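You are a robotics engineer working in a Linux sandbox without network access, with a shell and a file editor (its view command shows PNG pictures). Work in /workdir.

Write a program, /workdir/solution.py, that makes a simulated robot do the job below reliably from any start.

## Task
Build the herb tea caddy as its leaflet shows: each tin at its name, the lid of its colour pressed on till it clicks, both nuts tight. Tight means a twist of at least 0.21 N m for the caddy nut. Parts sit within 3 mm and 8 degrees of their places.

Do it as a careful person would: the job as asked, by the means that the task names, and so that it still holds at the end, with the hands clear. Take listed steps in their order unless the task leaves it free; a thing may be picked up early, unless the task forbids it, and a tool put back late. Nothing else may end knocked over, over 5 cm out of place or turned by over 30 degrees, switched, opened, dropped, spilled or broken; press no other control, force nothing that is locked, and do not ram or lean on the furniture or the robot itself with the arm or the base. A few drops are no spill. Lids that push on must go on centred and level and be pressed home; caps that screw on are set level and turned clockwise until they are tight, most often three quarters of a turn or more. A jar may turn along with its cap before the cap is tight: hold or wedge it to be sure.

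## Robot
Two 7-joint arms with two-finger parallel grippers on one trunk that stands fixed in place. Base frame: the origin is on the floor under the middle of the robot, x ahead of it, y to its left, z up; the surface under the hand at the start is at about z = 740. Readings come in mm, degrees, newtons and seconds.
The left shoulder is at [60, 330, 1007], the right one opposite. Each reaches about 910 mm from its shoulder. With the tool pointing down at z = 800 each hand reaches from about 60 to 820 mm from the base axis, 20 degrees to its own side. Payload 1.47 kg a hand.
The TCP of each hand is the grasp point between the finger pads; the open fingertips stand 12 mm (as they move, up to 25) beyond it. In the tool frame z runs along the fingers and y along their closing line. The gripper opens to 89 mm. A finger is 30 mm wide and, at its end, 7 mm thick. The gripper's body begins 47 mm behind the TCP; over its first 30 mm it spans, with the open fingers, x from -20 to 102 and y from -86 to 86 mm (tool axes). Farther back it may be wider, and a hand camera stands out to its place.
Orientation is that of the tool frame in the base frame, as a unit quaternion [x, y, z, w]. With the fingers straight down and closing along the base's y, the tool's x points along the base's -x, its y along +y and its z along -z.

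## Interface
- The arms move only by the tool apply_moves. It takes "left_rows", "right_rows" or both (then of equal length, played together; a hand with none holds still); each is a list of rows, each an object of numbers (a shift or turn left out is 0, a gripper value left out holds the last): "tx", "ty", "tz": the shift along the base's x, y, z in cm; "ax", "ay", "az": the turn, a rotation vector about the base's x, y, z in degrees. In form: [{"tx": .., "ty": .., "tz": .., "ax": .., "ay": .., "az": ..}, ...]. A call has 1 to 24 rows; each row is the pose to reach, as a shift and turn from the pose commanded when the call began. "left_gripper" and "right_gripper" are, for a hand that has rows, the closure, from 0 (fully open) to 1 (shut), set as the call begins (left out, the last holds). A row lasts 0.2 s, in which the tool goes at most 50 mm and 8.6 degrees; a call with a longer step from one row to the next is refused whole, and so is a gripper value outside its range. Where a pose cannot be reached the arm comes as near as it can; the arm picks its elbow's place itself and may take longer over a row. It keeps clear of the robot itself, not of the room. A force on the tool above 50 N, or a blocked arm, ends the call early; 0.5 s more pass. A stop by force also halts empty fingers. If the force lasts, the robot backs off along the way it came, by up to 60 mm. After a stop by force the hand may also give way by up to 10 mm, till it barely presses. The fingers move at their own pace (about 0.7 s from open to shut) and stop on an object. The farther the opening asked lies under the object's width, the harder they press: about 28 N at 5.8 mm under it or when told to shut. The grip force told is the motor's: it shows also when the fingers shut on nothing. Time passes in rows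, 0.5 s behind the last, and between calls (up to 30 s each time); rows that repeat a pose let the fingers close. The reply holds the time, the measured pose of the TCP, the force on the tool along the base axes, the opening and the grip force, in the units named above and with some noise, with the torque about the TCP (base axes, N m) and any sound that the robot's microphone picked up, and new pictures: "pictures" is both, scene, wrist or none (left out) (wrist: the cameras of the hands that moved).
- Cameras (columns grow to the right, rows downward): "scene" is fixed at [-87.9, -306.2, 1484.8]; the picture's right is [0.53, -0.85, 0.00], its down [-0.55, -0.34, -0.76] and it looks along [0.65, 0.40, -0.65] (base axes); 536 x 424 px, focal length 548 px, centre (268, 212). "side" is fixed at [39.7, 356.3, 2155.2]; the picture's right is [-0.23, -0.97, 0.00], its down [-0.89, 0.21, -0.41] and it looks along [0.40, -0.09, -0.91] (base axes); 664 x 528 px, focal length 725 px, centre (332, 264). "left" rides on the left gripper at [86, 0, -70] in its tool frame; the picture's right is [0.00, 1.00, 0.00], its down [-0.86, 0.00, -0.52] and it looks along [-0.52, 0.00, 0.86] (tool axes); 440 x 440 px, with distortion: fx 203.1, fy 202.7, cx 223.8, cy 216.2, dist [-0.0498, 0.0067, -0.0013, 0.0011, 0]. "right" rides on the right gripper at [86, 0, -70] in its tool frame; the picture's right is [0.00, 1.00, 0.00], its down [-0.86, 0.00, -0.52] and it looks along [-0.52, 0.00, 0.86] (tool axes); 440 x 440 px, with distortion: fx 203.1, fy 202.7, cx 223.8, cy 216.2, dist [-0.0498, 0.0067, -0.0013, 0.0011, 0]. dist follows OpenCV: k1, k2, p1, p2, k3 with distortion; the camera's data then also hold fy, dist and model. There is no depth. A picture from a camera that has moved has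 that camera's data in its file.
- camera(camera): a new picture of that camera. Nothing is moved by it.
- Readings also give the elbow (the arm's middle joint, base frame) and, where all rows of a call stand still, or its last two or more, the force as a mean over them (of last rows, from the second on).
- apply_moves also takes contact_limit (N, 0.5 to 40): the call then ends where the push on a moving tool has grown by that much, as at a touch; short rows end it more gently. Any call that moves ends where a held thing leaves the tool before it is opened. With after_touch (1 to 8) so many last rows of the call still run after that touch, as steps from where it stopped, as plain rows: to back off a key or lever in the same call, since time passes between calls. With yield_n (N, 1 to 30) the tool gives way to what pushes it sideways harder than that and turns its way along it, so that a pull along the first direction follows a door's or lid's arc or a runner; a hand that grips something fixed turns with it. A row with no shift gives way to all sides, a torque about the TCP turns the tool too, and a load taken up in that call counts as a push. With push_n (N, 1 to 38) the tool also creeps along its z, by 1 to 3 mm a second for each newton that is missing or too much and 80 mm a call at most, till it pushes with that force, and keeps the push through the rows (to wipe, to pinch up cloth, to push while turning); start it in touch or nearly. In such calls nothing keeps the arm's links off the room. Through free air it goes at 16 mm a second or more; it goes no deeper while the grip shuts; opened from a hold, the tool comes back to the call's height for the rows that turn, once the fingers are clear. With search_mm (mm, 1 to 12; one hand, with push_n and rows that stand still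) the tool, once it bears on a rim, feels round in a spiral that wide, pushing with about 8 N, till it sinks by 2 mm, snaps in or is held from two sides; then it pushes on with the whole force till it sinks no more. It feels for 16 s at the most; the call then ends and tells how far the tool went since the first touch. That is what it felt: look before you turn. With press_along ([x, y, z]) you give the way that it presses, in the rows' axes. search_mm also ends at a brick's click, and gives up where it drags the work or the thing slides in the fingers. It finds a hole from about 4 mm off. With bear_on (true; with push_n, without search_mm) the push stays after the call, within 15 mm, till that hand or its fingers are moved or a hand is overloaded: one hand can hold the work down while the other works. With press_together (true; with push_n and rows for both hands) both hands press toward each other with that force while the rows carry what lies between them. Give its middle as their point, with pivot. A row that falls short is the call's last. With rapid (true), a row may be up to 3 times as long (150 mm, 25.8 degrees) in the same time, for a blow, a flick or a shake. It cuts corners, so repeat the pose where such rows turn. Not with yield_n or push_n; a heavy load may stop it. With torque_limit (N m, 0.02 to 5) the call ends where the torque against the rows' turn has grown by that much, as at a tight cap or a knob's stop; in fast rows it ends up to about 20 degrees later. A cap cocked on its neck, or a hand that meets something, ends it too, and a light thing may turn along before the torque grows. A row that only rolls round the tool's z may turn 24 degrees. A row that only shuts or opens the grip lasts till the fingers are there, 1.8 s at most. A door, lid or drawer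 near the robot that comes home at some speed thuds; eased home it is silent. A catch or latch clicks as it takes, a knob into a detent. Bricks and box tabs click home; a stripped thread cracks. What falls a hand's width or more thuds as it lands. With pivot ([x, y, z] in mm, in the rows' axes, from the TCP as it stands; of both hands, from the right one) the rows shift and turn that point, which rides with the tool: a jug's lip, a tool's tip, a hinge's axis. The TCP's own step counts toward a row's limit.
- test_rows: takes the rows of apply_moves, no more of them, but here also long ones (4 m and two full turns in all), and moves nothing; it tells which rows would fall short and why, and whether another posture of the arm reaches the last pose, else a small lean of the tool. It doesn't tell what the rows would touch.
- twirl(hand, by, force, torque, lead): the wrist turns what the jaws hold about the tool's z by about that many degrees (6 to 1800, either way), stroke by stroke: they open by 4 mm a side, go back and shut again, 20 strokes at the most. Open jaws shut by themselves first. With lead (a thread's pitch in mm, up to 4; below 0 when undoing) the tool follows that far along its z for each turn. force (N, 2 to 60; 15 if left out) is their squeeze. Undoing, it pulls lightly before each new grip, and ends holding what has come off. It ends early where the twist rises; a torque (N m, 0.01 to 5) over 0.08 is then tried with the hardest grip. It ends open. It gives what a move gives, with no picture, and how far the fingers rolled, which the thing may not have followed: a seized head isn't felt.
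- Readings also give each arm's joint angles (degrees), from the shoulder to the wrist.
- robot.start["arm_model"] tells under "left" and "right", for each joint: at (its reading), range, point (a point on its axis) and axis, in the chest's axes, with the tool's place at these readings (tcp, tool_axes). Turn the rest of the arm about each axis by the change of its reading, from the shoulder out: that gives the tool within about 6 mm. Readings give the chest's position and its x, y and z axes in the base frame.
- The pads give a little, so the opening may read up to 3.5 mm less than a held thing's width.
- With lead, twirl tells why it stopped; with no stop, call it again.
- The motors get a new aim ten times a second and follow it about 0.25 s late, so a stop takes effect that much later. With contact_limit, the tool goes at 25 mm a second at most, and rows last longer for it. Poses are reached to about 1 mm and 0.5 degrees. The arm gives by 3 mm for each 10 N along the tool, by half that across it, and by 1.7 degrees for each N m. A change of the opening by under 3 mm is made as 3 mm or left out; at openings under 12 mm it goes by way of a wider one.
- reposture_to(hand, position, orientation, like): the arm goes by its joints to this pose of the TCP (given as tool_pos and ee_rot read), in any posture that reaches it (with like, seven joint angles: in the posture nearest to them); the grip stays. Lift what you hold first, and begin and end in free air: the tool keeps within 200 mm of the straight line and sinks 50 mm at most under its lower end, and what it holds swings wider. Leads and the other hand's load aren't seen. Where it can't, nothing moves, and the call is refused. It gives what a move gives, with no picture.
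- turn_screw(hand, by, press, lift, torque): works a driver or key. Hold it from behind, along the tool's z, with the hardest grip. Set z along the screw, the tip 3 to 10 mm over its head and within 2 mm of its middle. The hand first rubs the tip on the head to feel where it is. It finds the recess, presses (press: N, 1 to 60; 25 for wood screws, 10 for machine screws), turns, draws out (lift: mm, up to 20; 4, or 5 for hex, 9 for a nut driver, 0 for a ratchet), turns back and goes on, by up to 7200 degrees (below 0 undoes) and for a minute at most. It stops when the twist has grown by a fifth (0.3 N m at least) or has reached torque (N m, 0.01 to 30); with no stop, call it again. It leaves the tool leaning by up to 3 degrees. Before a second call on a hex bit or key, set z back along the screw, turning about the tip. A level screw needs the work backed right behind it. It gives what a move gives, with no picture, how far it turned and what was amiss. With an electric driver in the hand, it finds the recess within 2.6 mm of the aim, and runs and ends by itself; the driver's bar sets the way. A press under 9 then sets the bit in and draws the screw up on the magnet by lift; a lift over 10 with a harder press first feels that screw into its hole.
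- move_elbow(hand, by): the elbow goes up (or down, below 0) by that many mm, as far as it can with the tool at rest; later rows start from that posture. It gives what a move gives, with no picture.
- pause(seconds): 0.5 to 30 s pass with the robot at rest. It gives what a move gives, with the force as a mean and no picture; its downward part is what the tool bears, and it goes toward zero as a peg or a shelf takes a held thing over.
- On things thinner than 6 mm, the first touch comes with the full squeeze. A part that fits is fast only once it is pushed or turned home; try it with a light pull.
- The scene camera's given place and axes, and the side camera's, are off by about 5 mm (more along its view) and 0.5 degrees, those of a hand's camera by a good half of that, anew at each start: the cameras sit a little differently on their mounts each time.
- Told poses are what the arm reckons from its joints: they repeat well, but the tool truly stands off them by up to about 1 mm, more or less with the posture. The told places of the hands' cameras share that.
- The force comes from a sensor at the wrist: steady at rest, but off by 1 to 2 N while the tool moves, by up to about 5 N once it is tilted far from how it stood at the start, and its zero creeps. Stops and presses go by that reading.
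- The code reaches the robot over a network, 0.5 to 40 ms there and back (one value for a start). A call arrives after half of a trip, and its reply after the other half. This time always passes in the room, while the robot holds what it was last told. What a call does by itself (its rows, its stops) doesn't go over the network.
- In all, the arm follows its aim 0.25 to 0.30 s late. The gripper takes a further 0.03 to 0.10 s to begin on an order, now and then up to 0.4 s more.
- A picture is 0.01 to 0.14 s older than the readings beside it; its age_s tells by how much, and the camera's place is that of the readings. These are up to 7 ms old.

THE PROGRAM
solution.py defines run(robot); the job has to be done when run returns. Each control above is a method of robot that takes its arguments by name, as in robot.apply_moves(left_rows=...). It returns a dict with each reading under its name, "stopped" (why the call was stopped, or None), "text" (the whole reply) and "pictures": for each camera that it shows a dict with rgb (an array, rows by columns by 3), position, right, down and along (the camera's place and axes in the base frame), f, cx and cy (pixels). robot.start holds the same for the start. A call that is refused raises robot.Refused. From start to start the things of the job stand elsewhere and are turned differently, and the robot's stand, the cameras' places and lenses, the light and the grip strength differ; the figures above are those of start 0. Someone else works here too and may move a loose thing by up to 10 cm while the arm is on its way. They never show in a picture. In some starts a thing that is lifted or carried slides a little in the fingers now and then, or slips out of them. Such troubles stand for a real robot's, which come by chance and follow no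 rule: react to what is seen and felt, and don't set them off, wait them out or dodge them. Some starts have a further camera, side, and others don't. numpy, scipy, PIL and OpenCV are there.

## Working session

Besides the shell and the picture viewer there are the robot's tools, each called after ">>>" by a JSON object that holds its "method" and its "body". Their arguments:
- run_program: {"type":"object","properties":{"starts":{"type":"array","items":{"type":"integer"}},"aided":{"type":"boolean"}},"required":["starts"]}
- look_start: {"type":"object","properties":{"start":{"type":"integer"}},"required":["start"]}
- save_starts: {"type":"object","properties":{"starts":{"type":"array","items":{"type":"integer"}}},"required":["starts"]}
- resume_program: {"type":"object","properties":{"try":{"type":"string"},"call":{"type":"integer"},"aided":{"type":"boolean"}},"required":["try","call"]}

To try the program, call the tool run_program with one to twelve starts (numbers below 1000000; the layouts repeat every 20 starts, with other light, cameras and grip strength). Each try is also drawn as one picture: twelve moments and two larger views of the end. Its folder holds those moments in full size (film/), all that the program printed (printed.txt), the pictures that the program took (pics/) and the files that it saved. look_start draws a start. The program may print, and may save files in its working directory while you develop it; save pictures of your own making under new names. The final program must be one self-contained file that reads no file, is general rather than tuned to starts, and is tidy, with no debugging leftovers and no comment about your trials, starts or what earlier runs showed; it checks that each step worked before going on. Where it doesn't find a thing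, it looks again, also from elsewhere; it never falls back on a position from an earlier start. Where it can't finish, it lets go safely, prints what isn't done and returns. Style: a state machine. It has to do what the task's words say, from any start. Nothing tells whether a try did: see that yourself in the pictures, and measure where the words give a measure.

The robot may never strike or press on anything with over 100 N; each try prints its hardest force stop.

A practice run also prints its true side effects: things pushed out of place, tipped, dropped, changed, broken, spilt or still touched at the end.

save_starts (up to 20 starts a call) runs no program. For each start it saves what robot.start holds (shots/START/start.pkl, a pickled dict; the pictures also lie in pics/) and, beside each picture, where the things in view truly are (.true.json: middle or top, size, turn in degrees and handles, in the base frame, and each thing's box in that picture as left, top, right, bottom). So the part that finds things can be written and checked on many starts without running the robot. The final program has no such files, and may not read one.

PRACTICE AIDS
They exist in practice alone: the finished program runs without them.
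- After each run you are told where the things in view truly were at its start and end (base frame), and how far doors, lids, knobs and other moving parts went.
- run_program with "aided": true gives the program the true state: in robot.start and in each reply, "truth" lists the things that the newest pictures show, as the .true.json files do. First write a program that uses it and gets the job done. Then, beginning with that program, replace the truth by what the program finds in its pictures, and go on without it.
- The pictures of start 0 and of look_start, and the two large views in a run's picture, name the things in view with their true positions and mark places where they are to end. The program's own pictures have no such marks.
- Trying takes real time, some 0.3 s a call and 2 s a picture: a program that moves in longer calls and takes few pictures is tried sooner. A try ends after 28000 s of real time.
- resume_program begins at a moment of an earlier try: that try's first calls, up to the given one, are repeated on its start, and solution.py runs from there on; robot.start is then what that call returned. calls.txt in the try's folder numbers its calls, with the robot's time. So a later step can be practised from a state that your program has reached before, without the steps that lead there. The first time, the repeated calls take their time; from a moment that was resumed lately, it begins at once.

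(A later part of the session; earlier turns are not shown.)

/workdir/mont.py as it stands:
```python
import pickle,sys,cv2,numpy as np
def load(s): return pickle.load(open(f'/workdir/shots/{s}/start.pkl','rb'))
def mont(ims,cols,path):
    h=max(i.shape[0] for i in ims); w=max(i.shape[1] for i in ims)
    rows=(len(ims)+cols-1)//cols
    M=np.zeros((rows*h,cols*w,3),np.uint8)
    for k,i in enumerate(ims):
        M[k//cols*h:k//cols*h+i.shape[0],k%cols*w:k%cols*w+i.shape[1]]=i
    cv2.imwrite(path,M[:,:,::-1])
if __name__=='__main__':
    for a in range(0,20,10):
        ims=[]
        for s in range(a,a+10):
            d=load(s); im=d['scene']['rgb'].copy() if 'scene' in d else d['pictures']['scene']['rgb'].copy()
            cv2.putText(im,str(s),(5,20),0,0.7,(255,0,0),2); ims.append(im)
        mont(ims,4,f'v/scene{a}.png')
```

```bash
cd /workdir && cat src/p6_job.py
```

```text
# ---------------------------------------------------------------- the job

# Where the cameras stand for a look over the table, as the left arm takes them; mirrored for the right.
LOOKOUTS = {"left": ((500, 570, 1080), (660, 580, 1110), (540, 420, 1100), (640, 280, 1130),
                     (480, 230, 1080), (560, 80, 1110)),
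            "right": ((470, -10, 1080), (660, -30, 1130), (560, -140, 1080), (680, -230, 1110),
                      (470, -280, 1080))}
MOST_TROUBLES = 8
HARDEST_PRESS = 45.0
TIGHT = 0.3


class Job:
    """The state machine. Each state does one step, checks it and returns the next state."""

    def __init__(self, robot):
        self.link = Link(robot)
        self.left, self.right = Arm(self.link, "left"), Arm(self.link, "right")
        self.scene = Scene()
        self.planner = Planner(self.scene, self.left, self.right)
        self.arm, self.part, self.plan = self.left, self.scene.parts[0], None
        self.turn = 0
        self.surveyed = self.inspected = False
        self.last_seen = None

    def run(self, state):
        while state:
            try:
                state = state()
            except Trouble as trouble:
                print(f"{self.part.name}: {trouble}")
                self.part.troubles += 1
                if self.part.troubles > MOST_TROUBLES + 2:
                    break
                state = self.recover if self.part.troubles <= MOST_TROUBLES else self.give_up
        missing = [part.name for part in self.scene.parts if not part.done]
        print("Not done: " + ", ".join(missing) if missing else "The caddy is built.")

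    # ------------------------------------------------------------ moves and looks that states share

    def travel(self, goal, gap=None):
        arm = self.arm
        arm.play(self.scene.route(arm, goal, max(arm.gap, gap or 0)), gap)
        if arm.pose.apart(goal) > 3:
            arm.move(goal)

    def park(self):
        self.travel(self.arm.posed(np.array([300.0, 520.0 * self.arm.side, 1060.0]), -UP, 180))

    def use(self, arm):
        if arm is not self.arm:
            self.park()
            self.arm = arm

    def look_at(self, point, height, twist):
        """A view from about that height, with the tool pointing at the point."""
        arm = self.arm
        for lean in range(0, 41, 8):
            way = arm.leaning(point, lean)
            tool = arm.posed(point - way * height, way, twist)
            if arm.slack(tool) > 0:
                break
        self.travel(arm.drawn_in(tool), None if arm.held else FULL_GAP)
        return arm.look()

    def look_over_table(self, shift=(0, 0, 0)):
        views = {}
        for arm in (self.right, self.left):
            self.use(arm)
            for lens in np.add(LOOKOUTS[arm.name], shift):
                tool = arm.posed(lens, arm.leaning(lens, 31), 180)
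                self.travel(arm.drawn_in(tool.shifted(-tool.R @ arm.camera.mount.p)), FULL_GAP)
                views.setdefault(arm, []).append(arm.look())
            if not self.surveyed:
                arm.camera.take_balance([view.rgb for view in views[arm]])
        return views[self.right] + views[self.left]

    def follow_box(self, view):
        """Keep track of the box. Tells whether it was still about where it had been."""
        scene = self.scene
        if scene.track_box([view]):
            return True
        print("The box is not where it was.")
        centre = scene.box.pose.p
        seats = [part for part in scene.parts if part.seat]
        for height in (230, 300):
            views = [self.look_at(centre, height, twist) for twist in (80, 180, 280)]
            for part in seats:
                part.pose = None
            found = scene.find(scene.box, views, (centre[:2] - 300, centre[:2] + 300))
            scene.carry_along()
            if found and scene.track_box(views):
                return False
        raise Trouble("the box is not to be seen")

    def goal(self):
        """The tool's pose with the held part in its place."""
        target = self.plan.spot or self.scene.target(self.part).turned(spin(self.turn))
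        return target @ self.arm.hold.inverse()

    # ------------------------------------------------------------ states

    def survey(self):
        """Find all things, and find out how the cameras sit on the hands."""
        scene = self.scene
        views = self.look_over_table((0, 15 * self.part.troubles, 10 * self.part.troubles))
        if not scene.find(scene.box, views):
            raise Trouble("the box is not to be seen")
        scene.find(scene.leaflet, views)
        close = [self.look_at(scene.box.pose.p, 125, twist) for twist in (180, 290, 60)]
        own = [view for view in views if view.camera is self.left.camera] + close
        for reaches in ((8, 6, 4, 3), FINE, FINE):
            fit([scene.box], own, [], STANDING, reaches, camera=self.left.camera)
        lids = [lid for lid in scene.of_kind(LID) if scene.find(lid, views)]
        for reaches in (COARSE, FINE):
            fit([scene.box] + lids, views + close, [], LOOSE, reaches, camera=self.right.camera)
        fit([scene.box], own, [], STANDING)
        for lid in lids:
            lid.pose = None
        for thing in scene.of_kind(LID) + scene.of_kind(TIN, HANDLE, LONG_DIVIDER, CROSS_DIVIDER, NUT) + scene.mats:
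            scene.find(thing, views + close)
        scene.stands = [Thing("stands", stands_shape(part.shape.solids[0].half[0]), part.pose)
                        for part in scene.of_kind(LONG_DIVIDER, CROSS_DIVIDER) if part.pose]
        self.surveyed = True
        return self.choose

    def choose(self):
        """Take up the leaflet's next part."""
        left_over = [part for part in self.scene.parts if not part.done]
        if not left_over:
            return self.finish
        self.part = left_over[0]
        if not self.planner.box_in_reach(self.scene.box.pose):
            return self.fetch_box
        if self.part.handling is HANDLE and not self.inspected:
            return self.inspect
        return self.locate if self.part.pose else self.search

    def fetch_box(self):
        """Slide the box within reach by its nearer lug."""
        self.use(self.left)
        scene, arm = self.scene, self.arm
        grips = [Pose((s * 121, 0, tip_length(35) - 12), downward(yaw)) for s in SIGNS for yaw in (0, 180)]
        goal = self.planner.box_shift()
        grip = min(grips, key=lambda g: strain(arm, scene.box.pose @ g) + strain(arm, goal @ g))
        self.travel((scene.box.pose @ grip).shifted(UP * APPROACH), 60)
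        if self.follow_box(arm.look()):
            tool = scene.box.pose @ grip
            if arm.feel(tool, 4, 4):
                raise Trouble("the fingers met something at the box")
            arm.grip(0)
            if abs(arm.gap - 35) > 5:
                raise Trouble("the fingers missed the box")
            arm.feel(goal @ grip, 25, 4)
            scene.box.pose = scene.box.pose.turned(spin(heading(arm.pose.x) - heading(tool.x)), tool.p)
            scene.box.pose = scene.box.pose.shifted((arm.pose.p - tool.p) * LEVEL)
            scene.carry_along()
            arm.grip(60)
            arm.move(arm.pose.shifted(UP * APPROACH))
            self.follow_box(self.look_at(scene.box.pose.p, 125, arm.twist(arm.pose)))
        if not self.planner.box_in_reach(scene.box.pose):
            raise Trouble("the box is still out of reach")
        return self.choose

    def search(self):
        """Look for the part round where it last was, then all over the table."""
        scene, part = self.scene, self.part
        if part.pose:
            self.last_seen = part.middle
        part.pose = part.seat = None
        if self.last_seen is not None:
            centre = self.last_seen * LEVEL + UP * (TABLE + 20)
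            self.use(min((self.left, self.right), key=lambda arm: norm(centre - arm.shoulder)))
            views = [self.look_at(centre, 220, twist) for twist in (70, 180, 290)]
            scene.track_box(views)
            if scene.find(part, views, (centre[:2] - 230, centre[:2] + 230)):
                return self.locate
        self.last_seen = None
        if scene.find(part, self.look_over_table((0, -20 * part.troubles, 10 * part.troubles))):
            return self.locate
        raise Trouble("it is not to be seen")

    def locate(self):
        """Look at the part from close by and settle how to take it."""
        part = self.part
        for _ in range(3):
            self.plan = plan = self.planner.plan(part)
            self.use(plan.arm)
            before = part.pose
            tool = before @ plan.grip
            if part.tilt > 4 and len(part.views) > 3:
                twist = 180 + wrap(self.arm.twist(tool) - 90, 200)
                part.views = part.views + [self.look_at(part.middle, 120, twist)]
            self.travel(tool.shifted(-tool.z * APPROACH), plan.gap)
            if not self.sight(self.arm.look()):
                return self.search
            tool = part.pose @ plan.grip
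            if part.pose.apart(before) < 5 and self.arm.reaches(tool):
                return self.pick
        return self.pick

    def sight(self, view):
        """Correct the loose part's pose by a new view. Tells whether it shows there."""
        part, scene = self.part, self.scene
        before, slack = part.pose, LOOSE if part.shape.round and part.tilt < 45 else RESTING
        if not scene.refit(part, part.views + [view], slack):
            starts = [before.shifted(spin(a)[:, 0] * 7) for a in range(0, 360, 60)]
            if not scene.refit(part, [view], RESTING, starts):
                return False
            part.views = []
        part.views = part.views + [view]
        return True

    def pick(self):
        """Go down round the part, look once more, shut the fingers and lift."""
        arm, part, plan = self.arm, self.part, self.plan
        tool = part.pose @ plan.grip
        arm.move(tool.shifted(-tool.z * APPROACH))
        if arm.feel(tool, 4, 4) and arm.feel(tool, 4) and norm(arm.pose.p - tool.p) > 2:
            part.shunned.append(tool)
            raise Trouble("the fingers met something on the way down")
        if not self.sight(arm.look()):
            raise Trouble("it is not between the fingers")
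        tool = part.pose @ plan.grip
        if norm(tool.p - arm.pose.p) > 1.5:
            arm.feel(Pose(tool.p, arm.pose.R), 4)
        hold = centred(arm.pose.inverse() @ part.pose @ Pose(R=spin(heading(-plan.grip.x) * part.shape.round)))
        arm.grip(0)
        if abs(arm.gap - part.shape.width) > 3:
            part.shunned.append(tool)
            raise Trouble(f"the fingers shut to {arm.gap:.0f} mm")
        arm.held, arm.hold, part.seat, part.views = part, hold, None, []
        start = arm.pose
        arm.play([start.shifted(UP * z) for z in (4, 10, 20, 35, 52, APPROACH, APPROACH)])
        return self.aim

    def aim(self):
        """Hold the part over its place and measure how it sits in the fingers."""
        arm, part, scene = self.arm, self.part, self.scene
        hover = UP * (APPROACH if self.plan.spot else part.handling.hover)
        for _ in range(4):
            if not self.plan.spot:
                self.turn = self.planner.setting(arm, part, arm.hold, scene.target(part), part.handling.spins)[1]
                if self.turn is None:
                    return self.set_aside
            goal = self.goal()
            self.travel(goal.shifted(hover))
            view = arm.look()
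            pivot = view.tool.out(UP * (tip_length(arm.gap) - 6))
            starts = [part.pose.turned(rot(view.tool.y * a), pivot).shifted(view.tool.z * z + view.tool.x * x)
                      for a in (0, -12, 12, -25, 25) for x, z in ((0, 0), (0, 5), (-5, 0), (5, 0))]
            slack = IN_HAND[:3] + (4,) + IN_HAND[4:] if part.handling is HANDLE else IN_HAND
            if not scene.refit(part, [view], slack, starts[1:], view.tool.R):
                raise Trouble("it cannot be made out in the fingers")
            arm.hold = view.tool.inverse() @ part.pose
            if not self.plan.spot:
                if not self.follow_box(view):
                    continue
                if part.tin and scene.refit(part.tin, [view], SLIDING):
                    part.tin.seat = scene.box.pose.inverse() @ part.tin.pose
            if self.goal().apart(goal) < 5:
                return self.set_down if self.plan.spot else self.insert
        raise Trouble("it does not come to rest over its place")

    def set_aside(self):
        """Choose a spot for a part that sits too badly in the fingers to be put in."""
        self.plan.spot = self.planner.spot(self.arm, self.part, self.arm.hold, UPRIGHT)
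        if not self.plan.spot:
            raise Trouble("there is no room to set it down")
        return self.aim

    def set_down(self):
        """Set the part on its spot and let go."""
        arm, goal = self.arm, self.goal()
        arm.move(goal.shifted(UP * 25))
        for _ in range(3):
            if not arm.feel(goal.shifted(-UP * 12), 3) or arm.pose.p[2] < goal.p[2] + 5:
                break
        else:
            raise Trouble("something is in the way on the spot")
        self.let_go(self.plan.gap)
        self.part.views = [arm.look()]
        return self.locate if self.scene.refit(self.part, self.part.views, RESTING) else self.search

    def let_go(self, gap):
        arm = self.arm
        arm.held = None
        arm.grip(gap)
        start = arm.pose
        arm.play([start.shifted(-start.z * back) for back in (5, 12, 25, 45, APPROACH, APPROACH)])

    def insert(self):
        """Lower the part into its place, feeling round where it bears on an edge."""
        arm, way, goal = self.arm, self.part.handling, self.goal()
        arm.move(goal.shifted(UP * way.hover), within=1.0)
        for attempt in range(5):
            arm.feel(goal.shifted(-UP * 4), way.touch)
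            if arm.pose.p[2] < goal.p[2] + 2.8:
                return self.tighten if way is NUT else self.release
            if attempt < 4:
                reach, turn, push = way.wiggle
                arm.wiggle(goal, reach * (1 + attempt / 4), turn, push)
        raise Trouble("it does not go in")

    def release(self):
        part = self.part
        seat = self.scene.box.pose.inverse() @ part.pose
        home = part.place.p[2] - (NUT_TRAVEL if part.handling is NUT else 0)
        part.seat = Pose(seat.p * LEVEL + UP * home, spin(heading(seat.x)))
        self.let_go(part.shape.width + part.handling.release)
        return self.verify

    def verify(self):
        """See that the part sits in its place."""
        scene, part = self.scene, self.part
        self.arm.grip(FULL_GAP)
        view = self.arm.look()
        if not self.follow_box(view):
            view = self.look_at(part.pose.p, 90, 180)
        if not scene.refit(part, [view], SEATED):
            raise Trouble("it does not show in its place")
        part.seat, part.views = scene.box.pose.inverse() @ part.pose, [view]
        if norm((part.pose.p - scene.target(part).p) * LEVEL) > 2.2:
            raise Trouble("it sits off its place")
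        if part.tin:
            return self.press
        part.done = True
        return self.choose

    def press(self):
        """Press the lid home with the shut fingertips."""
        arm, lid = self.arm, self.part
        top = self.scene.box.pose.out(lid.seat.p * LEVEL + UP * lid.place.p[2])
        tool = Pose(top + UP * tip_length(0), downward(heading(-arm.pose.x)))
        arm.move(tool.shifted(UP * 25), 0)
        arm.grip(0)
        rest = arm.reading("force")
        arm.feel(tool.shifted(-UP * 6), 4)
        if abs(arm.pose.p[2] - tool.p[2]) > 3:
            raise Trouble("it does not lie level on its tin")
        snapped, push = False, 0.0
        while not snapped and push < HARDEST_PRESS - 2 and arm.pose.p[2] > tool.p[2] - 5:
            depth = min(2.5, (HARDEST_PRESS - push) / 4)
            arm.play([Pose(tool.p * LEVEL + UP * (arm.pose.p[2] - depth), tool.R)] * 2)
            snapped, push = "snap" in self.link.reply["text"], (arm.reading("force") - rest)[2]
        arm.move(tool.shifted(UP * 40), within=4)
        if not snapped:
            raise Trouble("it does not click")
        lid.seat = lid.seat.shifted(UP * (LID_HOME - LID_SET))
        lid.done = True
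        return self.choose

    def inspect(self):
        """Before the handle covers them, see that all tins stand in the middle of their cells."""
        self.use(self.left)
        scene = self.scene
        views = [self.look_at(scene.box.pose.p, 150, twist) for twist in (100, 260)]
        if self.follow_box(views[-1]):
            scene.track_box(views)
            for lid in scene.of_kind(LID):
                scene.refit(lid, views, SEATED)
                lid.seat = scene.box.pose.inverse() @ lid.pose
                print(lid.name, lid.seat.p - lid.place.p)
            self.inspected = True
        return self.choose

    def tighten(self):
        """Screw the nut down in short strokes that keep the fingers clear of the handle."""
        arm, nut = self.arm, self.part
        centre, gap = arm.pose, nut.shape.width + nut.handling.release
        rest = arm.reading("force")

        def arc(first, last, step=8.0):
            return [centre.turned(spin(a)) for a in np.linspace(first, last, 1 + math.ceil(abs(last - first) / step))]

        def regrip():
            now = wrap(heading(arm.pose.x) - heading(centre.x))
            arm.play(arc(now, now) * 2 + arc(now, STROKE), gap)
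            arm.grip(0)
            if abs(arm.gap - nut.shape.width) > 3:
                raise Trouble("the fingers lost it")

        arm.play(arc(0, -STROKE, 5), push_n=4)
        arm.held = None
        for stroke in range(60):
            regrip()
            hard = arm.play(arc(STROKE, -STROKE) + arc(-STROKE, -STROKE), torque_limit=TIGHT)
            if hard or arm.reading("wrist_torque")[2] > 0.15:
                regrip()
                arm.play(arc(STROKE, -STROKE, 3))
                regrip()
                reply = self.link.act("twirl", hand=arm.name, by=20, force=40, torque=TIGHT)
                if "rose to the torque" in reply["text"]:
                    nut.pose = self.scene.target(nut)
                    return self.release
            give = np.clip(0.08 * (arm.reading("force") - rest), -0.3, 0.3) * LEVEL
            centre = centre.shifted(give - UP * (2 * STROKE / 360) * (stroke < 42))
        raise Trouble("it does not get tight")

    def recover(self):
        """Get the hand clear after a trouble and go back to a state that looks afresh."""
        arm, part = self.arm, self.part
        if not self.surveyed:
            return self.survey
        if arm.held and abs(arm.gap - part.shape.width) < 4:
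            arm.move(arm.drawn_in(arm.pose.shifted(UP * max(0, TABLE + 90 - part.bottom))), within=4)
            return self.aim
        dropped, arm.held = arm.held, None
        if arm.reading("finger_force") > 12:
            arm.grip(min(FULL_GAP, arm.gap + 8))
        back = max(0, TABLE + 100 - hand(arm.pose, arm.gap).bottom)
        arm.move(arm.drawn_in(arm.pose.shifted(-arm.pose.z * back)), within=4)
        part.seat = None
        return self.search if dropped or not part.pose else self.choose

    def give_up(self):
        """Put down what the hand holds and leave."""
        arm = self.arm
        if arm.held:
            places, rooms = self.planner.free_ground(arm.held, 25)
            near = np.linalg.norm((places - arm.shoulder) * LEVEL, axis=1) < 660
            shift = places[np.argmax(rooms - 1000 * ~near)] - arm.held.middle * LEVEL - UP * arm.held.bottom
            tool = arm.pose.shifted(shift)
            self.travel(tool.shifted(UP * APPROACH))
            arm.feel(tool.shifted(-UP * 15), 4)
        self.let_go(min(FULL_GAP, arm.gap + 12))
        return self.finish

    def finish(self):
        self.park()


def run(robot):
    job = Job(robot)
    job.park()
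    job.run(job.survey)
```

```bash
cd /workdir && cat build.py dev/shim.py dev/off.py dev/t3.py
```

```text
import sys,glob,re
src=''.join(open(f).read() for f in sorted(glob.glob('/workdir/src/p[0-9]_*.py')))
if len(sys.argv)>1 and sys.argv[1]=='final':
    open('/workdir/solution.py','w').write(src)
else:
    states=re.findall(r'\n    def (\w+)\(self\):',src[src.index('-- states\n'):])
    stop=sys.argv[1] if len(sys.argv)>1 else None
    open('/workdir/solution.py','w').write(src+f'\nSTOP_AFTER={stop!r}\nSTATES={states!r}\n'+open('/workdir/dev/shim.py').read())
compile(open('/workdir/solution.py').read(),'s','exec'); print(len(src.split('\n')),'lines')


# ================= development shim =================
import pickle, time, traceback
np.set_printoptions(suppress=True, precision=1, linewidth=200)
DEV = dict(calls=0, pics=0, log=[], job=None, t0=time.process_time())
def ps(P):
    return '[%.1f %.1f %.1f|%.1f/%.1f]' % (*P.p, heading(P.x), min(angle(P.z, UP), angle(P.z, -UP)))
_ask = Link.ask
def ask(self, control, **a):
    DEV['calls'] += 1
    r = _ask(self, control, **a)
    if control == 'camera':
        DEV['pics'] += 1
        return r
    if 'left_tool_pos' in r:
        n = a.get('hand') or ('left' if 'left_rows' in a else 'right')
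        extra = [l for l in r['text'].split('\n') if not l.startswith(('clock', 'left_', 'right_', 'chest', 'left j', 'right j'))]
        extra = '|'.join(extra).replace("the force on the tool changed by as much as was asked; the commanded pose now lies on the row's line, as far along as the tool got", 'TOUCH')
        P = Pose(r[n + '_tool_pos'], Rotation.from_quat(r[n + '_ee_rot']).as_matrix())
        opts = {k: (round(v, 2) if isinstance(v, float) else v) for k, v in a.items() if not k.endswith('_rows') and k != 'press_along'}
        print('      #%d %s n%d %s -> %s F%s T%.2f g%.1f/%.0f %s' % (DEV['calls'], n[0], len(a.get(n + '_rows', ())), opts or '', ps(P), r[n + '_force'], r[n + '_wrist_torque'][2], r[n + '_finger_gap'], r[n + '_finger_force'], extra[:260]))
    return r
Link.ask = ask
_look = Arm.look
def look(self):
    v = _look(self); v.index = DEV['pics']; v.gap = self.gap
    DEV['log'].append(dict(kind='view', index=v.index, call=DEV['calls'], arm=self.name, tool=(v.tool.p, v.tool.R), gap=self.gap, rgb=cv2.imencode('.png', v.rgb)[1]))
    return v
Arm.look = look
def snap(tag):
    j = DEV['job']; sc = j.scene
    T = [(t.name, t.pose.p, t.pose.R) for t in (sc.box, sc.leaflet, *sc.parts, *sc.mats) if t.pose]
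    cams = {a.name: dict(mount=(a.camera.mount.p, a.camera.mount.R), told=(a.camera.told.p, a.camera.told.R), focal=a.camera.focal, centre=a.camera.centre, dist=a.camera.dist, balance=a.camera.balance) for a in (j.left, j.right)}
    DEV['log'].append(dict(kind='snap', tag=tag, pics=DEV['pics'], call=DEV['calls'], things=T, cams=cams, part=j.part.name))
_refit = Scene.refit
def refit(self, thing, views, slack, starts=(), axes=np.eye(3)):
    before = thing.pose
    DEV['log'].append(dict(kind='refit', name=thing.name, before=(before.p, before.R), views=[v.index for v in views], slack=slack, axes=axes))
    ok = _refit(self, thing, views, slack, starts, axes)
    e, c = evidence(thing, views[-1:], self.others(thing))
    print('    refit %s v%d(%d) %s e%.2f c%.2f d%s r%s -> %s' % (thing.name, views[-1].index, len(views), 'ok' if ok else 'FAIL', e, c, (thing.pose.p - before.p) @ axes, rotvec(thing.pose.R @ before.R.T) @ axes, ps(thing.pose)))
    snap('refit ' + thing.name)
    return ok
Scene.refit = refit
_find = Scene.find
def find(self, thing, views, area=AREA):
    t = time.process_time(); ok = _find(self, thing, views, area)
    print('    find %s %s' % (thing.name, 'e%.2f c%.2f ' % evidence(thing, views, self.others(thing)) + ps(thing.pose) if ok else 'NONE'), '%.0fs' % (time.process_time() - t))
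    return ok
Scene.find = find
_plan = Planner.plan
def plan(self, part):
    t = time.process_time(); p = _plan(self, part); tool = part.pose @ p.grip
    print('    plan %s %s tool %s tw%.0f slack%.0f pitch%.0f gap%.0f spot %s %.1fs' % (part.name, p.arm.name, ps(tool), p.arm.twist(tool), p.arm.slack(tool), angle(p.grip.z, -UP), p.gap, p.spot and ps(p.spot), time.process_time() - t))
    return p
Planner.plan = plan
class Stop(BaseException): pass
def wrap_state(name):
    f = getattr(Job, name)
    def g(self):
        print('  %s: %s  (call %d, pic %d, clock %.0f, cpu %.0f)' % (name.upper(), self.part.name, DEV['calls'], DEV['pics'], self.link.reply['clock'], time.process_time() - DEV['t0']))
        DEV.setdefault('states', []).append((name, self.part.name))
        if name == 'choose' and STOP_AFTER and (STOP_AFTER == 'survey' or any(p.done and p.name == STOP_AFTER for p in self.scene.parts)): raise Stop
        try:
            return f(self)
        except Trouble as e:
            print('  !!TROUBLE', e); DEV.setdefault('troubles', []).append('%s/%s: %s' % (self.part.name, name, str(e)[:70])); raise
        finally:
            snap(name)
    setattr(Job, name, g)
for _n in STATES: wrap_state(_n)
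_init = Job.__init__
def init(self, robot):
    _init(self, robot); DEV['job'] = self
Job.__init__ = init
_run = run
def run(robot):
    try:
        _run(robot)
    except Stop:
        pass
    except Exception:
        print(traceback.format_exc()); DEV.setdefault('troubles', []).append(traceback.format_exc()[-400:])
    pickle.dump(DEV['log'], open('log.pkl', 'wb'))
    j = DEV['job']
    for a in (j.left, j.right):
        d = a.camera.told.inverse() @ a.camera.mount; print('mount', a.name, d.p, np.round(rotvec(d.R) * 10) / 10)
    print(' ' * 1500)
    print('SUMMARY calls %d pics %d clock %.0f cpu %.0f searches %d; not done %s; troubles %s' % (DEV['calls'], DEV['pics'], j.link.reply['clock'], time.process_time() - DEV['t0'], sum(s[0] == 'search' for s in DEV['states']), [p.name for p in j.scene.parts if not p.done][:3], DEV.get('troubles')))
import pickle,sys,time,glob,numpy as np
sys.path.insert(0,'/workdir')
from mont import mont
for f in sorted(glob.glob('/workdir/src/p[1-5]_*.py')): exec(compile(open(f).read(),f,'exec'))
np.set_printoptions(suppress=True,precision=1,linewidth=170)
TRUTH=pickle.load(open('/workdir/truth.pkl','rb'))
NAMES={'herb caddy box':'box','long divider':'long divider','cross divider':'cross divider','chamomile tin':'yellow tin','mint tin':'green tin','horchata tin':'pink tin','aniseed tin':'blue tin','guayusa tin':'purple tin','verbena tin':'orange tin','caddy handle':'handle'}
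def myname(n): return NAMES.get(n,n.replace('tin lid','lid'))
def loadviews(run):
    S=pickle.load(open(f'/workdir/runs/{run}/shots.pkl','rb')); cams={}; V=[]
    for p in S:
        if 'tool' not in p: continue
        T=Pose(*p['tool'])
        if p['cam'] not in cams: cams[p['cam']]=Camera(p,T); cams[p['cam']].take_balance([q['rgb'] for q in S if q['cam']==p['cam']]); cams[p['cam']].name=p['cam']
        v=View(cams[p['cam']],p,p['gap']); v.tag=p['tag']; V.append(v)
    return V,cams
def overlay(v,things,sc=2,others=None,fingers=False):
    im=cv2.resize(v.rgb,None,fx=sc,fy=sc,interpolation=cv2.INTER_CUBIC)
    for t in things:
        m=visible_marks(t,v,[o for o in (things if others is None else others) if o is not t])
        for u in (v.project(m[:,:3])+.5)*sc-.5: cv2.circle(im,(int(u[0]*16),int(u[1]*16)),14,(255,0,0),-1,cv2.LINE_AA,4)
    if fingers:
        c=cv2.resize(v.open_pixels([]),None,fx=sc,fy=sc); im[(c>.3)&(c<.7)]=(0,255,255)
    return im
def shape_of(n):
    k=n.split()
    if k[-1]=='lid': return lid_shape(k[0])
    if k[-1]=='tin': return tin_shape(k[0])
    return dict(box=box_shape,leaflet=leaflet_shape,handle=handle_shape,nut=nut_shape,long=lambda:divider_shape(89.5,(-30,30)),cross=lambda:divider_shape(59.5,()),mat=lambda:mat_shape(160,139))[k[0]]()
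def found(s): return [Thing(n,shape_of(n),Pose(p,R)) for n,p,R in pickle.load(open(f'/workdir/dev/found{s}.pkl','rb'))]
def survey(s): return loadviews(glob.glob(f'/workdir/runs/01[67]_start{s}')[0].split('/')[-1])
def crop(v,things,p,size=300,sc=4,others=None):
    u=v.project(np.array([p],float))[0]; M=np.array([[sc,0,size/2-sc*u[0]],[0,sc,size/2-sc*u[1]]])
    im=cv2.warpAffine(v.rgb,M,(size,size),flags=cv2.INTER_CUBIC)
    for t in things:
        m=visible_marks(t,v,[o for o in (things if others is None else others) if o is not t])
        for w in v.project(m[:,:3])@M[:,:2].T+M[:,2]: cv2.circle(im,(int(w[0]*16),int(w[1]*16)),16,(255,0,0),-1,cv2.LINE_AA,4)
    return im
import os
exec(open('/workdir/dev/off.py').read())
class FakeRobot:
    Refused=KeyError
    def __init__(s,n): s.start=pickle.load(open(f'/workdir/shots/{n}/start.pkl','rb'))
def ps(P): return '[%.0f %.0f %.0f|%.0f/%.0f]' % (*P.p, heading(P.x), min(angle(P.z, UP), angle(P.z, -UP)))
for s in map(int,sys.argv[1:]):
    link=Link(FakeRobot(s)); L,R=Arm(link,'left'),Arm(link,'right'); sc=Scene(); pl=Planner(sc,L,R)
    V,c=survey(s); t0=time.time(); ALL=[sc.box,sc.leaflet]+sc.of_kind(LID) + sc.of_kind(TIN, HANDLE, LONG_DIVIDER, CROSS_DIVIDER, NUT) + sc.mats
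    if os.environ.get('CACHED'):
        for t,(n,p,R) in zip(ALL,pickle.load(open(f'/workdir/dev/all{s}.pkl','rb'))): t.pose=None if p is None else Pose(p,R)
    else:
        for t in ALL:
            if not sc.find(t,V): print('NOT FOUND',t.name)
        pickle.dump([(t.name,t.pose and t.pose.p,t.pose and t.pose.R) for t in ALL],open(f'/workdir/dev/all{s}.pkl','wb'))
    out=[]
    for t in [sc.box]+sc.parts:
        n=t.name.replace('first ','').replace('second ','')
        T=[q for q in TRUTH[s] if myname(q['name'])==n]
        if T and t.pose:
            q=min(T,key=lambda q:norm(q['centre']-t.middle)); d=norm(q['centre']-t.middle-(UP*10 if n=='box' else 0))
            e,cc=evidence(t,V,sc.others(t))
            if d>10 or abs(t.tilt-q['tilt'])>10 or e*cc<.35: out.append('%s d%.0f t%.0f m%.2f'%(n,d,t.tilt-q['tilt'],e*cc))
    print(s,'%.0fs'%(time.time()-t0),out, [ps(t.pose) for t in [sc.leaflet]+sc.of_kind(NUT)+sc.mats if t.pose])
    sc.stands = [Thing("stands", stands_shape(part.shape.solids[0].half[0]), part.pose) for part in sc.of_kind(LONG_DIVIDER, CROSS_DIVIDER) if part.pose]
    if not pl.box_in_reach(sc.box.pose):
        g=pl.box_shift(); print('  shift',g.p-sc.box.pose.p,heading(g.x)-heading(sc.box.pose.x)); sc.box.pose=g
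    for part in sc.parts:
        if not part.pose: continue
        for it in range(4):
            t0=time.time()
            try: p=pl.plan(part)
            except Trouble as e: print('  !!',e); break
            tool=part.pose@p.grip
            if len(sys.argv)==2 or part.tilt>40 or it>1 or p.gap<part.shape.width+19: print('  %s %s %s tool %s tw%.0f slack%.0f pitch%.0f gap%.0f spot %s %.1fs' % (part.name, ps(part.pose),p.arm.name, ps(tool), p.arm.twist(tool), p.arm.slack(tool), angle(p.grip.z, -UP), p.gap, p.spot and ps(p.spot), time.time() - t0))
            if not p.spot: break
            part.pose=p.spot
        part.seat=part.place; sc.carry_along()
```

```bash
cd /workdir && python build.py "second cross divider"
```

```text
1674 lines
```

>>> {"method": "run_program", "body": {"starts": [0]}}

```text
start 0: the program ran to its end; ended at 197 s after 89 calls; force stops 0; side effects: none; picture: runs/018_start0/film.png
truly, at the start (base frame, mm): herb caddy box middle [554.0, 237.0, 774.0], turned 18.0 degrees; long divider middle [547.0, 523.0, 767.0], turned -89.0 degrees; cross divider middle [626.0, 596.0, 767.0], turned -89.0 degrees; cross divider middle [628.0, 452.0, 767.0], turned -89.0 degrees; chamomile tin middle [705.0, -182.0, 779.0], turned -90.0 degrees; mint tin middle [769.0, -91.0, 774.0], turned 3.0 degrees; horchata tin middle [695.0, -31.0, 779.0], turned 87.0 degrees; aniseed tin middle [620.0, -254.0, 770.0], turned -97.0 degrees; guayusa tin middle [623.0, -100.0, 779.0], turned -90.0 degrees; verbena tin middle [608.0, 13.0, 779.0], turned 14.0 degrees; caddy handle middle [751.0, 571.0, 786.0], turned -114.0 degrees; yellow tin lid middle [471.0, -243.0, 753.0], turned -107.0 degrees; green tin lid middle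 [465.0, -100.0, 756.0], turned -90.0 degrees; pink tin lid middle [465.0, -18.0, 756.0], turned -90.0 degrees; blue tin lid middle [543.0, -182.0, 756.0], turned -90.0 degrees; purple tin lid middle [543.0, -100.0, 756.0], turned -90.0 degrees
truly, at the end (base frame, mm): herb caddy box middle [554.0, 238.0, 774.0], turned 18.0 degrees; long divider middle [554.0, 238.0, 770.0], turned -162.0 degrees; cross divider middle [525.0, 229.0, 770.0], turned 108.0 degrees; cross divider middle [582.0, 248.0, 770.0], turned 108.0 degrees; chamomile tin middle [705.0, -182.0, 779.0], turned -90.0 degrees; mint tin middle [769.0, -91.0, 774.0], turned 3.0 degrees; horchata tin middle [695.0, -31.0, 779.0], turned 87.0 degrees; aniseed tin middle [620.0, -254.0, 770.0], turned -97.0 degrees; guayusa tin middle [623.0, -100.0, 779.0], turned -90.0 degrees; verbena tin middle [608.0, 13.0, 779.0], turned 14.0 degrees; caddy handle middle [751.0, 571.0, 786.0], turned -115.0 degrees; yellow tin lid middle [471.0, -243.0, 753.0], turned -107.0 degrees; green tin lid middle [465.0, -100.0, 756.0], turned -90.0 degrees; pink tin lid middle [465.0, -18.0, 756.0], turned -90.0 degrees; blue tin lid middle [543.0, -182.0, 756.0], turned -90.0 degrees; purple tin lid middle [543.0, -100.0, 756.0], turned -90.0 degrees
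0.9] F[0.8, -0.4, 0.3] T-0.06 g8.1/28 stopped in row 4 (left hand): TOUCH
  RELEASE: second cross divider  (call 85, pic 25, clock 192, cpu 68)
      #86 l n2 {'left_gripper': 0.77} -> [532.9 204.7 796.3|-71.6/0.9] F[0.1, 0.2, -0.1] T0.01 g20.0/0 
      #87 l n6  -> [531.7 205.4 866.8|-71.6/0.9] F[0.2, 0.4, 0.0] T0.00 g20.0/0 
  VERIFY: second cross divider  (call 87, pic 25, clock 195, cpu 68)
      #88 l n2 {'left_gripper': 0.0} -> [531.9 205.5 866.9|-71.6/0.9] F[0.1, 0.2, 0.0] T-0.01 g88.8/0 
    refit box v26(1) ok e0.94 c0.77 d[ 0.4 -0.2  0. ] r[-0. -0. -0.] -> [553.3 238.2 790.5|18.3/0.0]
    refit second cross divider v26(1) ok e0.85 c0.93 d[-1.1  1.6  0. ] r[0.  0.  0.1] -> [524.1 230.0 790.5|-71.7/0.0]
  CHOOSE: second cross divider  (call 89, pic 26, clock 197, cpu 69)
mount left [ 1.8 -1.2  0.4] [ 0.2 -0.   0.1]
mount right [-1.3 -2.9 -1.4] [-0.1  0.3 -0.5]
                                                                                                                                                                                                                                                                                                                                                                                                                                                                                                                                                                                                                                                                                                                                                                                                                                                                                                                                                                                                                                                                                                                                                                                                                                                                                                                                                                                                                                                                                                                                                            
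SUMMARY calls 89 pics 26 clock 197 cpu 69 searches 0; not done ['pink tin', 'green tin', 'yellow tin']; troubles None
```

```bash
cd /workdir && cut -c1-230 runs/018_start0/printed.txt | grep -v '^ *$'
```

```text
      #1 l n22  -> [348.2 440.9 1049.3|-27.8/0.3] F[0.1, 0.1, 0.0] T0.00 g88.8/0 
      #2 l n10  -> [299.8 519.5 1059.8|38.1/0.1] F[0.1, 0.2, -0.1] T0.00 g88.8/0 
  SURVEY: long divider  (call 2, pic 0, clock 8, cpu 0)
      #3 r n22 {'right_gripper': 0.0} -> [436.1 -74.1 997.2|78.7/22.4] F[1.2, 0.5, 0.6] T0.03 g88.8/0 
      #4 r n9 {'right_gripper': 0.0} -> [439.4 -32.9 976.0|37.7/31.1] F[1.5, 1.0, 1.2] T0.02 g88.8/0 
      #6 r n6 {'right_gripper': 0.0} -> [626.3 -46.7 1024.6|26.9/31.1] F[1.6, 0.8, 1.3] T0.00 g88.8/0 
      #8 r n5 {'right_gripper': 0.0} -> [523.8 -152.8 975.9|20.6/31.0] F[1.6, 1.0, 0.9] T-0.02 g88.8/0 
      #10 r n5 {'right_gripper': 0.0} -> [642.3 -236.4 1005.4|9.2/30.8] F[1.7, 1.3, 0.3] T-0.07 g88.8/0 
      #12 r n7 {'right_gripper': 0.0} -> [431.8 -284.0 975.6|6.9/31.2] F[1.9, 0.8, 0.5] T-0.05 g88.8/0 
      #14 r n15  -> [300.7 -519.5 1060.4|-38.4/0.2] F[-0.1, 0.2, 0.0] T0.01 g88.8/0 
      #15 l n9 {'left_gripper': 0.0} -> [465.8 552.9 975.2|28.7/30.7] F[0.0, -0.8, 0.0] T0.01 g88.8/0 
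      #17 l n6 {'left_gripper': 0.0} -> [624.7 565.2 1004.8|22.7/31.0] F[0.0, -0.8, 0.0] T0.01 g88.8/0 
      #19 l n6 {'left_gripper': 0.0} -> [501.2 413.3 994.9|10.6/31.4] F[0.1, -0.3, -0.2] T0.00 g88.8/0 
      #21 l n6 {'left_gripper': 0.0} -> [602.6 283.9 1024.8|-4.7/30.4] F[0.2, 0.0, 0.1] T-0.03 g88.8/0 
      #23 l n6 {'left_gripper': 0.0} -> [441.6 239.6 974.4|-13.7/31.3] F[0.4, 0.0, 0.7] T-0.02 g88.8/0 
      #25 l n6 {'left_gripper': 0.0} -> [526.4 98.0 1004.8|-26.6/31.0] F[0.4, 0.1, 0.4] T-0.02 g88.8/0 
    find box e0.73 c0.74 [551.5 239.8 791.4|18.3/0.2] 6s
    find leaflet NONE 1s
      #27 l n10 {'left_gripper': 0.0} -> [551.0 240.5 916.7|-10.4/0.3] F[-0.1, -0.1, 0.0] T0.00 g88.8/0 
      #29 l n16 {'left_gripper': 0.0} -> [552.3 239.8 916.2|100.0/0.3] F[-0.1, 0.0, 0.0] T0.00 g88.8/0 
      #31 l n22 {'left_gripper': 0.0} -> [551.9 238.7 916.2|-63.8/0.3] F[0.1, -0.1, -0.3] T0.01 g88.8/0 
      #32 l n10 {'left_gripper': 0.0} -> [551.1 240.9 916.1|-130.5/0.3] F[0.1, -0.1, -0.1] T0.00 g88.8/0 
    find pink lid e0.80 c0.99 [464.1 -16.7 765.3|5.0/2.7] 2s
    find green lid e0.79 c0.97 [463.7 -98.6 765.2|-0.4/2.6] 2s
    find yellow lid e0.78 c0.96 [468.8 -242.5 762.9|1.3/14.9] 1s
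    find orange lid e0.82 c0.93 [534.1 -6.9 765.0|0.4/1.9] 2s
    find purple lid e0.80 c0.94 [541.3 -98.9 764.9|0.3/1.6] 2s
    find blue lid e0.75 c0.98 [540.1 -180.5 764.7|-0.1/2.6] 2s
    find pink lid e0.90 c0.97 [464.8 -16.8 764.9|-7.0/2.7] 3s
    find green lid e0.90 c0.98 [464.6 -98.9 764.6|-0.5/0.9] 3s
    find yellow lid e0.94 c0.98 [471.0 -243.3 762.7|0.4/13.0] 1s
    find orange lid e0.92 c0.90 [534.4 -6.9 764.6|0.1/0.4] 3s
    find purple lid e0.89 c0.96 [542.5 -98.8 764.8|-0.0/0.8] 3s
    find blue lid e0.88 c0.99 [542.7 -180.6 765.2|1.0/1.3] 2s
    find long divider e0.92 c0.94 [545.9 523.2 786.3|90.8/0.2] 2s
    find first cross divider e0.89 c0.90 [627.0 452.6 786.3|90.9/0.1] 1s
    find second cross divider e0.89 c0.92 [624.8 596.4 786.3|90.9/0.3] 1s
    find pink tin e0.82 c0.89 [694.6 -29.5 811.1|0.2/0.4] 2s
    find green tin e0.81 c0.86 [775.1 -90.0 805.6|0.3/13.5] 2s
    find yellow tin e0.69 c0.72 [704.0 -180.0 812.8|0.0/0.5] 3s
    find orange tin e0.79 c0.71 [607.4 14.0 811.0|-0.0/0.2] 4s
    find purple tin e0.74 c0.77 [622.4 -98.8 811.2|-0.0/0.4] 4s
    find blue tin e0.64 c0.82 [619.1 -253.3 802.3|0.5/0.6] 3s
    find handle e0.90 c0.56 [750.0 572.8 828.3|65.6/1.9] 1s
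    find first nut e0.85 c0.79 [442.7 524.7 763.3|-0.1/0.6] 1s
    find second nut e0.85 c0.78 [453.9 452.7 763.3|-0.0/0.5] 1s
    find mat e0.88 c0.67 [590.6 523.5 749.7|0.9/0.3] 2s
    find mat e0.67 c0.66 [583.7 -97.3 751.8|-0.0/0.7] 2s
  CHOOSE: long divider  (call 33, pic 14, clock 57, cpu 66)
  LOCATE: long divider  (call 33, pic 14, clock 57, cpu 66)
    plan long divider left tool [546.0 523.2 793.0|90.8/0.2] tw249 slack195 pitch0 gap28 spot None 0.0s
      #34 l n22 {'left_gripper': 0.68} -> [548.0 440.7 879.4|27.3/0.4] F[0.0, 0.1, -0.3] T0.00 g27.9/0 
      #35 l n10 {'left_gripper': 0.68} -> [545.8 523.5 861.9|90.6/0.3] F[0.0, 0.1, 0.1] T0.00 g27.6/0 
    refit long divider v15(15) ok e0.93 c0.64 d[-0.   0.1  0. ] r[ 0.  -0.2  0. ] -> [545.9 523.2 786.3|90.9/0.1]
  PICK: long divider  (call 36, pic 15, clock 95, cpu 66)
      #37 l n2  -> [546.4 522.6 863.4|91.0/0.3] F[-0.2, 0.1, 0.1] T0.00 g27.9/0 
      #38 l n18 {'contact_limit': 4} -> [545.9 523.1 793.1|90.5/0.3] F[-0.1, 0.1, 0.0] T0.01 g27.9/0 
    refit long divider v16(16) ok e0.61 c0.83 d[ 0.  -0.   0.2] r[ 0.2 -0.   0. ] -> [545.9 523.2 786.5|90.9/0.3]
      #40 l n2 {'left_gripper': 1.0} -> [546.2 523.0 793.2|90.6/0.4] F[1.0, 0.2, 0.3] T0.09 g8.1/28 
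      #41 l n7  -> [545.3 523.6 863.2|90.5/0.3] F[-0.1, 0.1, -0.3] T0.00 g8.1/28 
  AIM: long divider  (call 41, pic 16, clock 103, cpu 66)
      #42 l n16  -> [553.9 238.5 856.9|18.6/0.3] F[-0.2, 0.1, -0.1] T0.00 g8.1/28 
    refit long divider v17(1) ok e0.66 c0.94 d[ 0.3  0.7 -0.3] r[-0.  -0.4  0.1] -> [552.5 238.5 850.2|18.7/0.6]
    refit box v17(1) ok e0.88 c0.89 d[-0.1 -0.3 -0. ] r[ 0. -0.  0.] -> [553.5 237.8 790.5|18.3/0.0]
  INSERT: long divider  (call 43, pic 17, clock 107, cpu 67)
      #44 l n2  -> [552.8 237.9 857.0|18.2/0.4] F[-0.2, 0.1, -0.1] T0.00 g8.1/28 
      #45 l n22 {'contact_limit': 4} -> [552.8 236.7 833.3|18.2/0.4] F[-0.1, 0.1, -0.4] T0.00 g8.1/29 stopped in row 12 (left hand): TOUCH
      #46 l n22 {'push_n': 3} -> [553.5 238.1 821.4|18.3/1.2] F[0.9, -2.3, 1.0] T0.00 g8.1/28 
      #47 l n12 {'contact_limit': 4} -> [553.4 238.1 814.3|18.3/1.0] F[1.7, -1.8, -0.7] T-0.01 g8.1/28 stopped in row 5 (left hand): TOUCH
      #48 l n22 {'push_n': 3} -> [554.3 238.1 802.7|18.3/0.1] F[3.1, -2.2, 2.1] T-0.01 g8.1/28 
      #49 l n5 {'contact_limit': 4} -> [553.8 238.3 799.0|18.3/0.5] F[3.2, -1.6, -1.3] T0.00 g8.1/28 stopped in row 4 (left hand): TOUCH
  RELEASE: long divider  (call 49, pic 17, clock 124, cpu 67)
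      #50 l n2 {'left_gripper': 0.77} -> [551.6 238.8 798.6|18.3/0.5] F[-0.1, -0.1, 0.2] T0.00 g20.0/0 
      #51 l n6  -> [550.8 238.7 869.8|18.8/0.6] F[-0.5, 0.0, -0.1] T0.00 g20.0/0 
  VERIFY: long divider  (call 51, pic 17, clock 127, cpu 67)
      #52 l n2 {'left_gripper': 0.0} -> [550.9 238.7 869.6|18.8/0.6] F[-0.2, 0.0, -0.1] T0.00 g88.8/0 
    refit box v18(1) ok e0.93 c0.89 d[-0.3  0.3  0. ] r[ 0. -0.  0.] -> [553.2 238.0 790.5|18.3/0.0]
    refit long divider v18(1) ok e0.90 c0.84 d[-0.4  0.3 -0. ] r[ 0. -0.  0.] -> [553.7 238.4 790.5|18.3/0.1]
  CHOOSE: long divider  (call 53, pic 18, clock 128, cpu 67)
  LOCATE: first cross divider  (call 53, pic 18, clock 128, cpu 67)
    plan first cross divider left tool [626.6 478.6 793.1|90.9/0.1] tw256 slack133 pitch0 gap28 spot None 0.0s
      #54 l n12 {'left_gripper': 0.68} -> [627.3 478.6 862.8|90.6/0.4] F[0.1, 0.0, 0.1] T0.00 g27.6/0 
    refit first cross divider v19(15) ok e0.93 c0.67 d[-0.  -0.   0.1] r[ 0.  -0.2  0. ] -> [627.0 452.6 786.3|90.9/0.2]
  PICK: first cross divider  (call 55, pic 19, clock 131, cpu 67)
      #56 l n2  -> [626.0 478.0 862.8|91.1/0.5] F[-0.1, 0.0, -0.2] T0.00 g27.6/0 
      #57 l n18 {'contact_limit': 4} -> [627.0 478.6 793.4|90.6/0.4] F[-0.1, 0.3, -0.1] T0.00 g27.6/0 
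    refit first cross divider v20(16) ok e0.59 c0.88 d[ 0. -0. -0.] r[ 0. -0.  0.] -> [627.0 452.6 786.3|90.9/0.2]
      #59 l n2 {'left_gripper': 1.0} -> [627.0 478.7 793.5|90.6/0.4] F[-0.2, 0.1, 0.0] T0.00 g8.1/28 
      #60 l n7  -> [626.5 478.6 863.6|90.6/0.4] F[0.0, 0.2, -0.2] T0.00 g8.1/28 
  AIM: first cross divider  (call 60, pic 20, clock 140, cpu 67)
      #61 l n22  -> [595.3 256.7 867.8|-50.6/0.3] F[-0.1, 0.6, -0.3] T0.00 g8.1/28 
      #62 l n6  -> [589.4 222.5 857.1|-71.6/0.4] F[0.0, 0.2, -0.2] T0.00 g8.1/28 
    refit first cross divider v21(1) ok e0.75 c0.79 d[-0.2  0.4 -0.9] r[-0.1 -0.7  0.2] -> [580.3 249.1 850.9|-71.8/0.8]
    refit box v21(1) ok e0.92 c0.78 d[0.1 0.4 0. ] r[-0. -0. -0.] -> [553.3 238.4 790.5|18.2/0.0]
  INSERT: first cross divider  (call 63, pic 21, clock 147, cpu 68)
      #64 l n2  -> [590.3 222.7 857.1|-71.6/0.9] F[-0.1, 0.2, 0.0] T0.00 g8.1/28 
      #65 l n22 {'contact_limit': 4} -> [590.7 222.3 806.1|-71.6/1.1] F[0.2, -1.1, -0.7] T0.01 g8.1/28 stopped in row 22 (left hand): TOUCH
      #66 l n22 {'push_n': 3} -> [591.2 222.4 796.5|-71.4/0.4] F[1.3, -3.7, 1.5] T-0.07 g8.1/28 
      #67 l n2 {'contact_limit': 4} -> [590.9 222.5 796.5|-71.6/0.8] F[1.0, -2.3, -0.1] T-0.03 g8.1/27 stopped in row 2 (left hand): TOUCH
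  RELEASE: first cross divider  (call 67, pic 21, clock 159, cpu 68)
      #68 l n2 {'left_gripper': 0.77} -> [590.4 224.1 796.8|-71.6/0.9] F[0.1, 0.1, 0.1] T0.00 g20.0/0 
      #69 l n6  -> [590.8 225.4 866.7|-71.6/0.9] F[0.0, 0.3, 0.0] T0.00 g20.0/0 
  VERIFY: first cross divider  (call 69, pic 21, clock 162, cpu 68)
      #70 l n2 {'left_gripper': 0.0} -> [590.8 225.5 866.7|-71.6/0.9] F[0.1, 0.0, 0.0] T0.01 g88.8/0 
    refit box v22(1) ok e0.91 c0.77 d[-0.  -0.3  0. ] r[-0.  0. -0.] -> [553.3 238.2 790.5|18.2/0.0]
    refit first cross divider v22(1) ok e0.86 c0.95 d[-0.8  1.5  0. ] r[-0.   0.1  0.3] -> [581.5 248.4 790.5|-71.5/0.1]
  CHOOSE: first cross divider  (call 71, pic 22, clock 163, cpu 68)
  LOCATE: second cross divider  (call 71, pic 22, clock 163, cpu 68)
    plan second cross divider left tool [624.5 622.4 793.1|90.9/0.3] tw244 slack82 pitch0 gap28 spot None 0.0s
      #72 l n22 {'left_gripper': 0.68} -> [622.5 604.4 863.1|84.4/0.6] F[0.0, 0.5, 0.0] T0.00 g27.6/0 
      #73 l n2 {'left_gripper': 0.68} -> [625.2 622.7 863.5|90.8/0.2] F[-0.1, 0.0, 0.1] T0.00 g27.6/0 
    refit second cross divider v23(15) ok e0.93 c0.69 d[ 0.  -0.1  0. ] r[ 0.  -0.3  0.1] -> [624.9 596.3 786.3|90.9/0.1]
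  PICK: second cross divider  (call 74, pic 23, clock 170, cpu 68)
      #75 l n2  -> [624.7 622.3 863.2|90.8/0.3] F[-0.2, 0.1, -0.1] T0.00 g27.6/0 
      #76 l n18 {'contact_limit': 4} -> [624.3 622.0 792.8|90.8/0.4] F[-0.1, 0.4, 0.0] T0.01 g27.6/0 
    refit second cross divider v24(16) ok e0.57 c0.91 d[ 0.1  0.  -0.1] r[ 0.1 -0.2 -0. ] -> [624.9 596.4 786.3|90.9/0.3]
      #78 l n2 {'left_gripper': 1.0} -> [624.5 621.7 793.0|91.0/0.3] F[0.6, 0.1, 0.5] T0.04 g8.1/28 
      #79 l n7  -> [624.3 621.6 863.5|90.8/0.5] F[-0.2, 0.2, -0.4] T0.00 g8.1/28 
  AIM: second cross divider  (call 79, pic 24, clock 178, cpu 68)
      #80 l n22  -> [544.6 259.3 866.2|-49.5/0.4] F[0.1, 0.2, -0.1] T-0.01 g8.1/28 
      #81 l n6  -> [533.0 204.6 856.7|-71.4/0.5] F[0.0, 0.2, -0.1] T0.00 g8.1/27 
    refit second cross divider v25(1) ok e0.68 c0.88 d[-0.1  0.4 -0.5] r[-0.1 -1.2  0.2] -> [523.6 230.3 851.0|-71.7/1.2]
    refit box v25(1) ok e0.91 c0.79 d[-0.4  0.2  0. ] r[-0.  -0.   0.1] -> [552.9 238.3 790.5|18.3/0.0]
  INSERT: second cross divider  (call 82, pic 25, clock 185, cpu 68)
      #83 l n2  -> [532.8 204.7 856.9|-71.4/0.6] F[-0.2, 0.1, 0.0] T0.00 g8.1/28 
      #84 l n22 {'contact_limit': 4} -> [533.3 204.6 802.9|-71.4/0.9] F[0.0, -0.2, 0.0] T0.01 g8.1/28 
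      #85 l n4 {'contact_limit': 4} -> [533.3 204.4 796.6|-71.6/0.9] F[0.8, -0.4, 0.3] T-0.06 g8.1/28 stopped in row 4 (left hand): TOUCH
  RELEASE: second cross divider  (call 85, pic 25, clock 192, cpu 68)
      #86 l n2 {'left_gripper': 0.77} -> [532.9 204.7 796.3|-71.6/0.9] F[0.1, 0.2, -0.1] T0.01 g20.0/0 
      #87 l n6  -> [531.7 205.4 866.8|-71.6/0.9] F[0.2, 0.4, 0.0] T0.00 g20.0/0 
  VERIFY: second cross divider  (call 87, pic 25, clock 195, cpu 68)
      #88 l n2 {'left_gripper': 0.0} -> [531.9 205.5 866.9|-71.6/0.9] F[0.1, 0.2, 0.0] T-0.01 g88.8/0 
    refit box v26(1) ok e0.94 c0.77 d[ 0.4 -0.2  0. ] r[-0. -0. -0.] -> [553.3 238.2 790.5|18.3/0.0]
    refit second cross divider v26(1) ok e0.85 c0.93 d[-1.1  1.6  0. ] r[0.  0.  0.1] -> [524.1 230.0 790.5|-71.7/0.0]
  CHOOSE: second cross divider  (call 89, pic 26, clock 197, cpu 69)
mount left [ 1.8 -1.2  0.4] [ 0.2 -0.   0.1]
mount right [-1.3 -2.9 -1.4] [-0.1  0.3 -0.5]
SUMMARY calls 89 pics 26 clock 197 cpu 69 searches 0; not done ['pink tin', 'green tin', 'yellow tin']; troubles None
```

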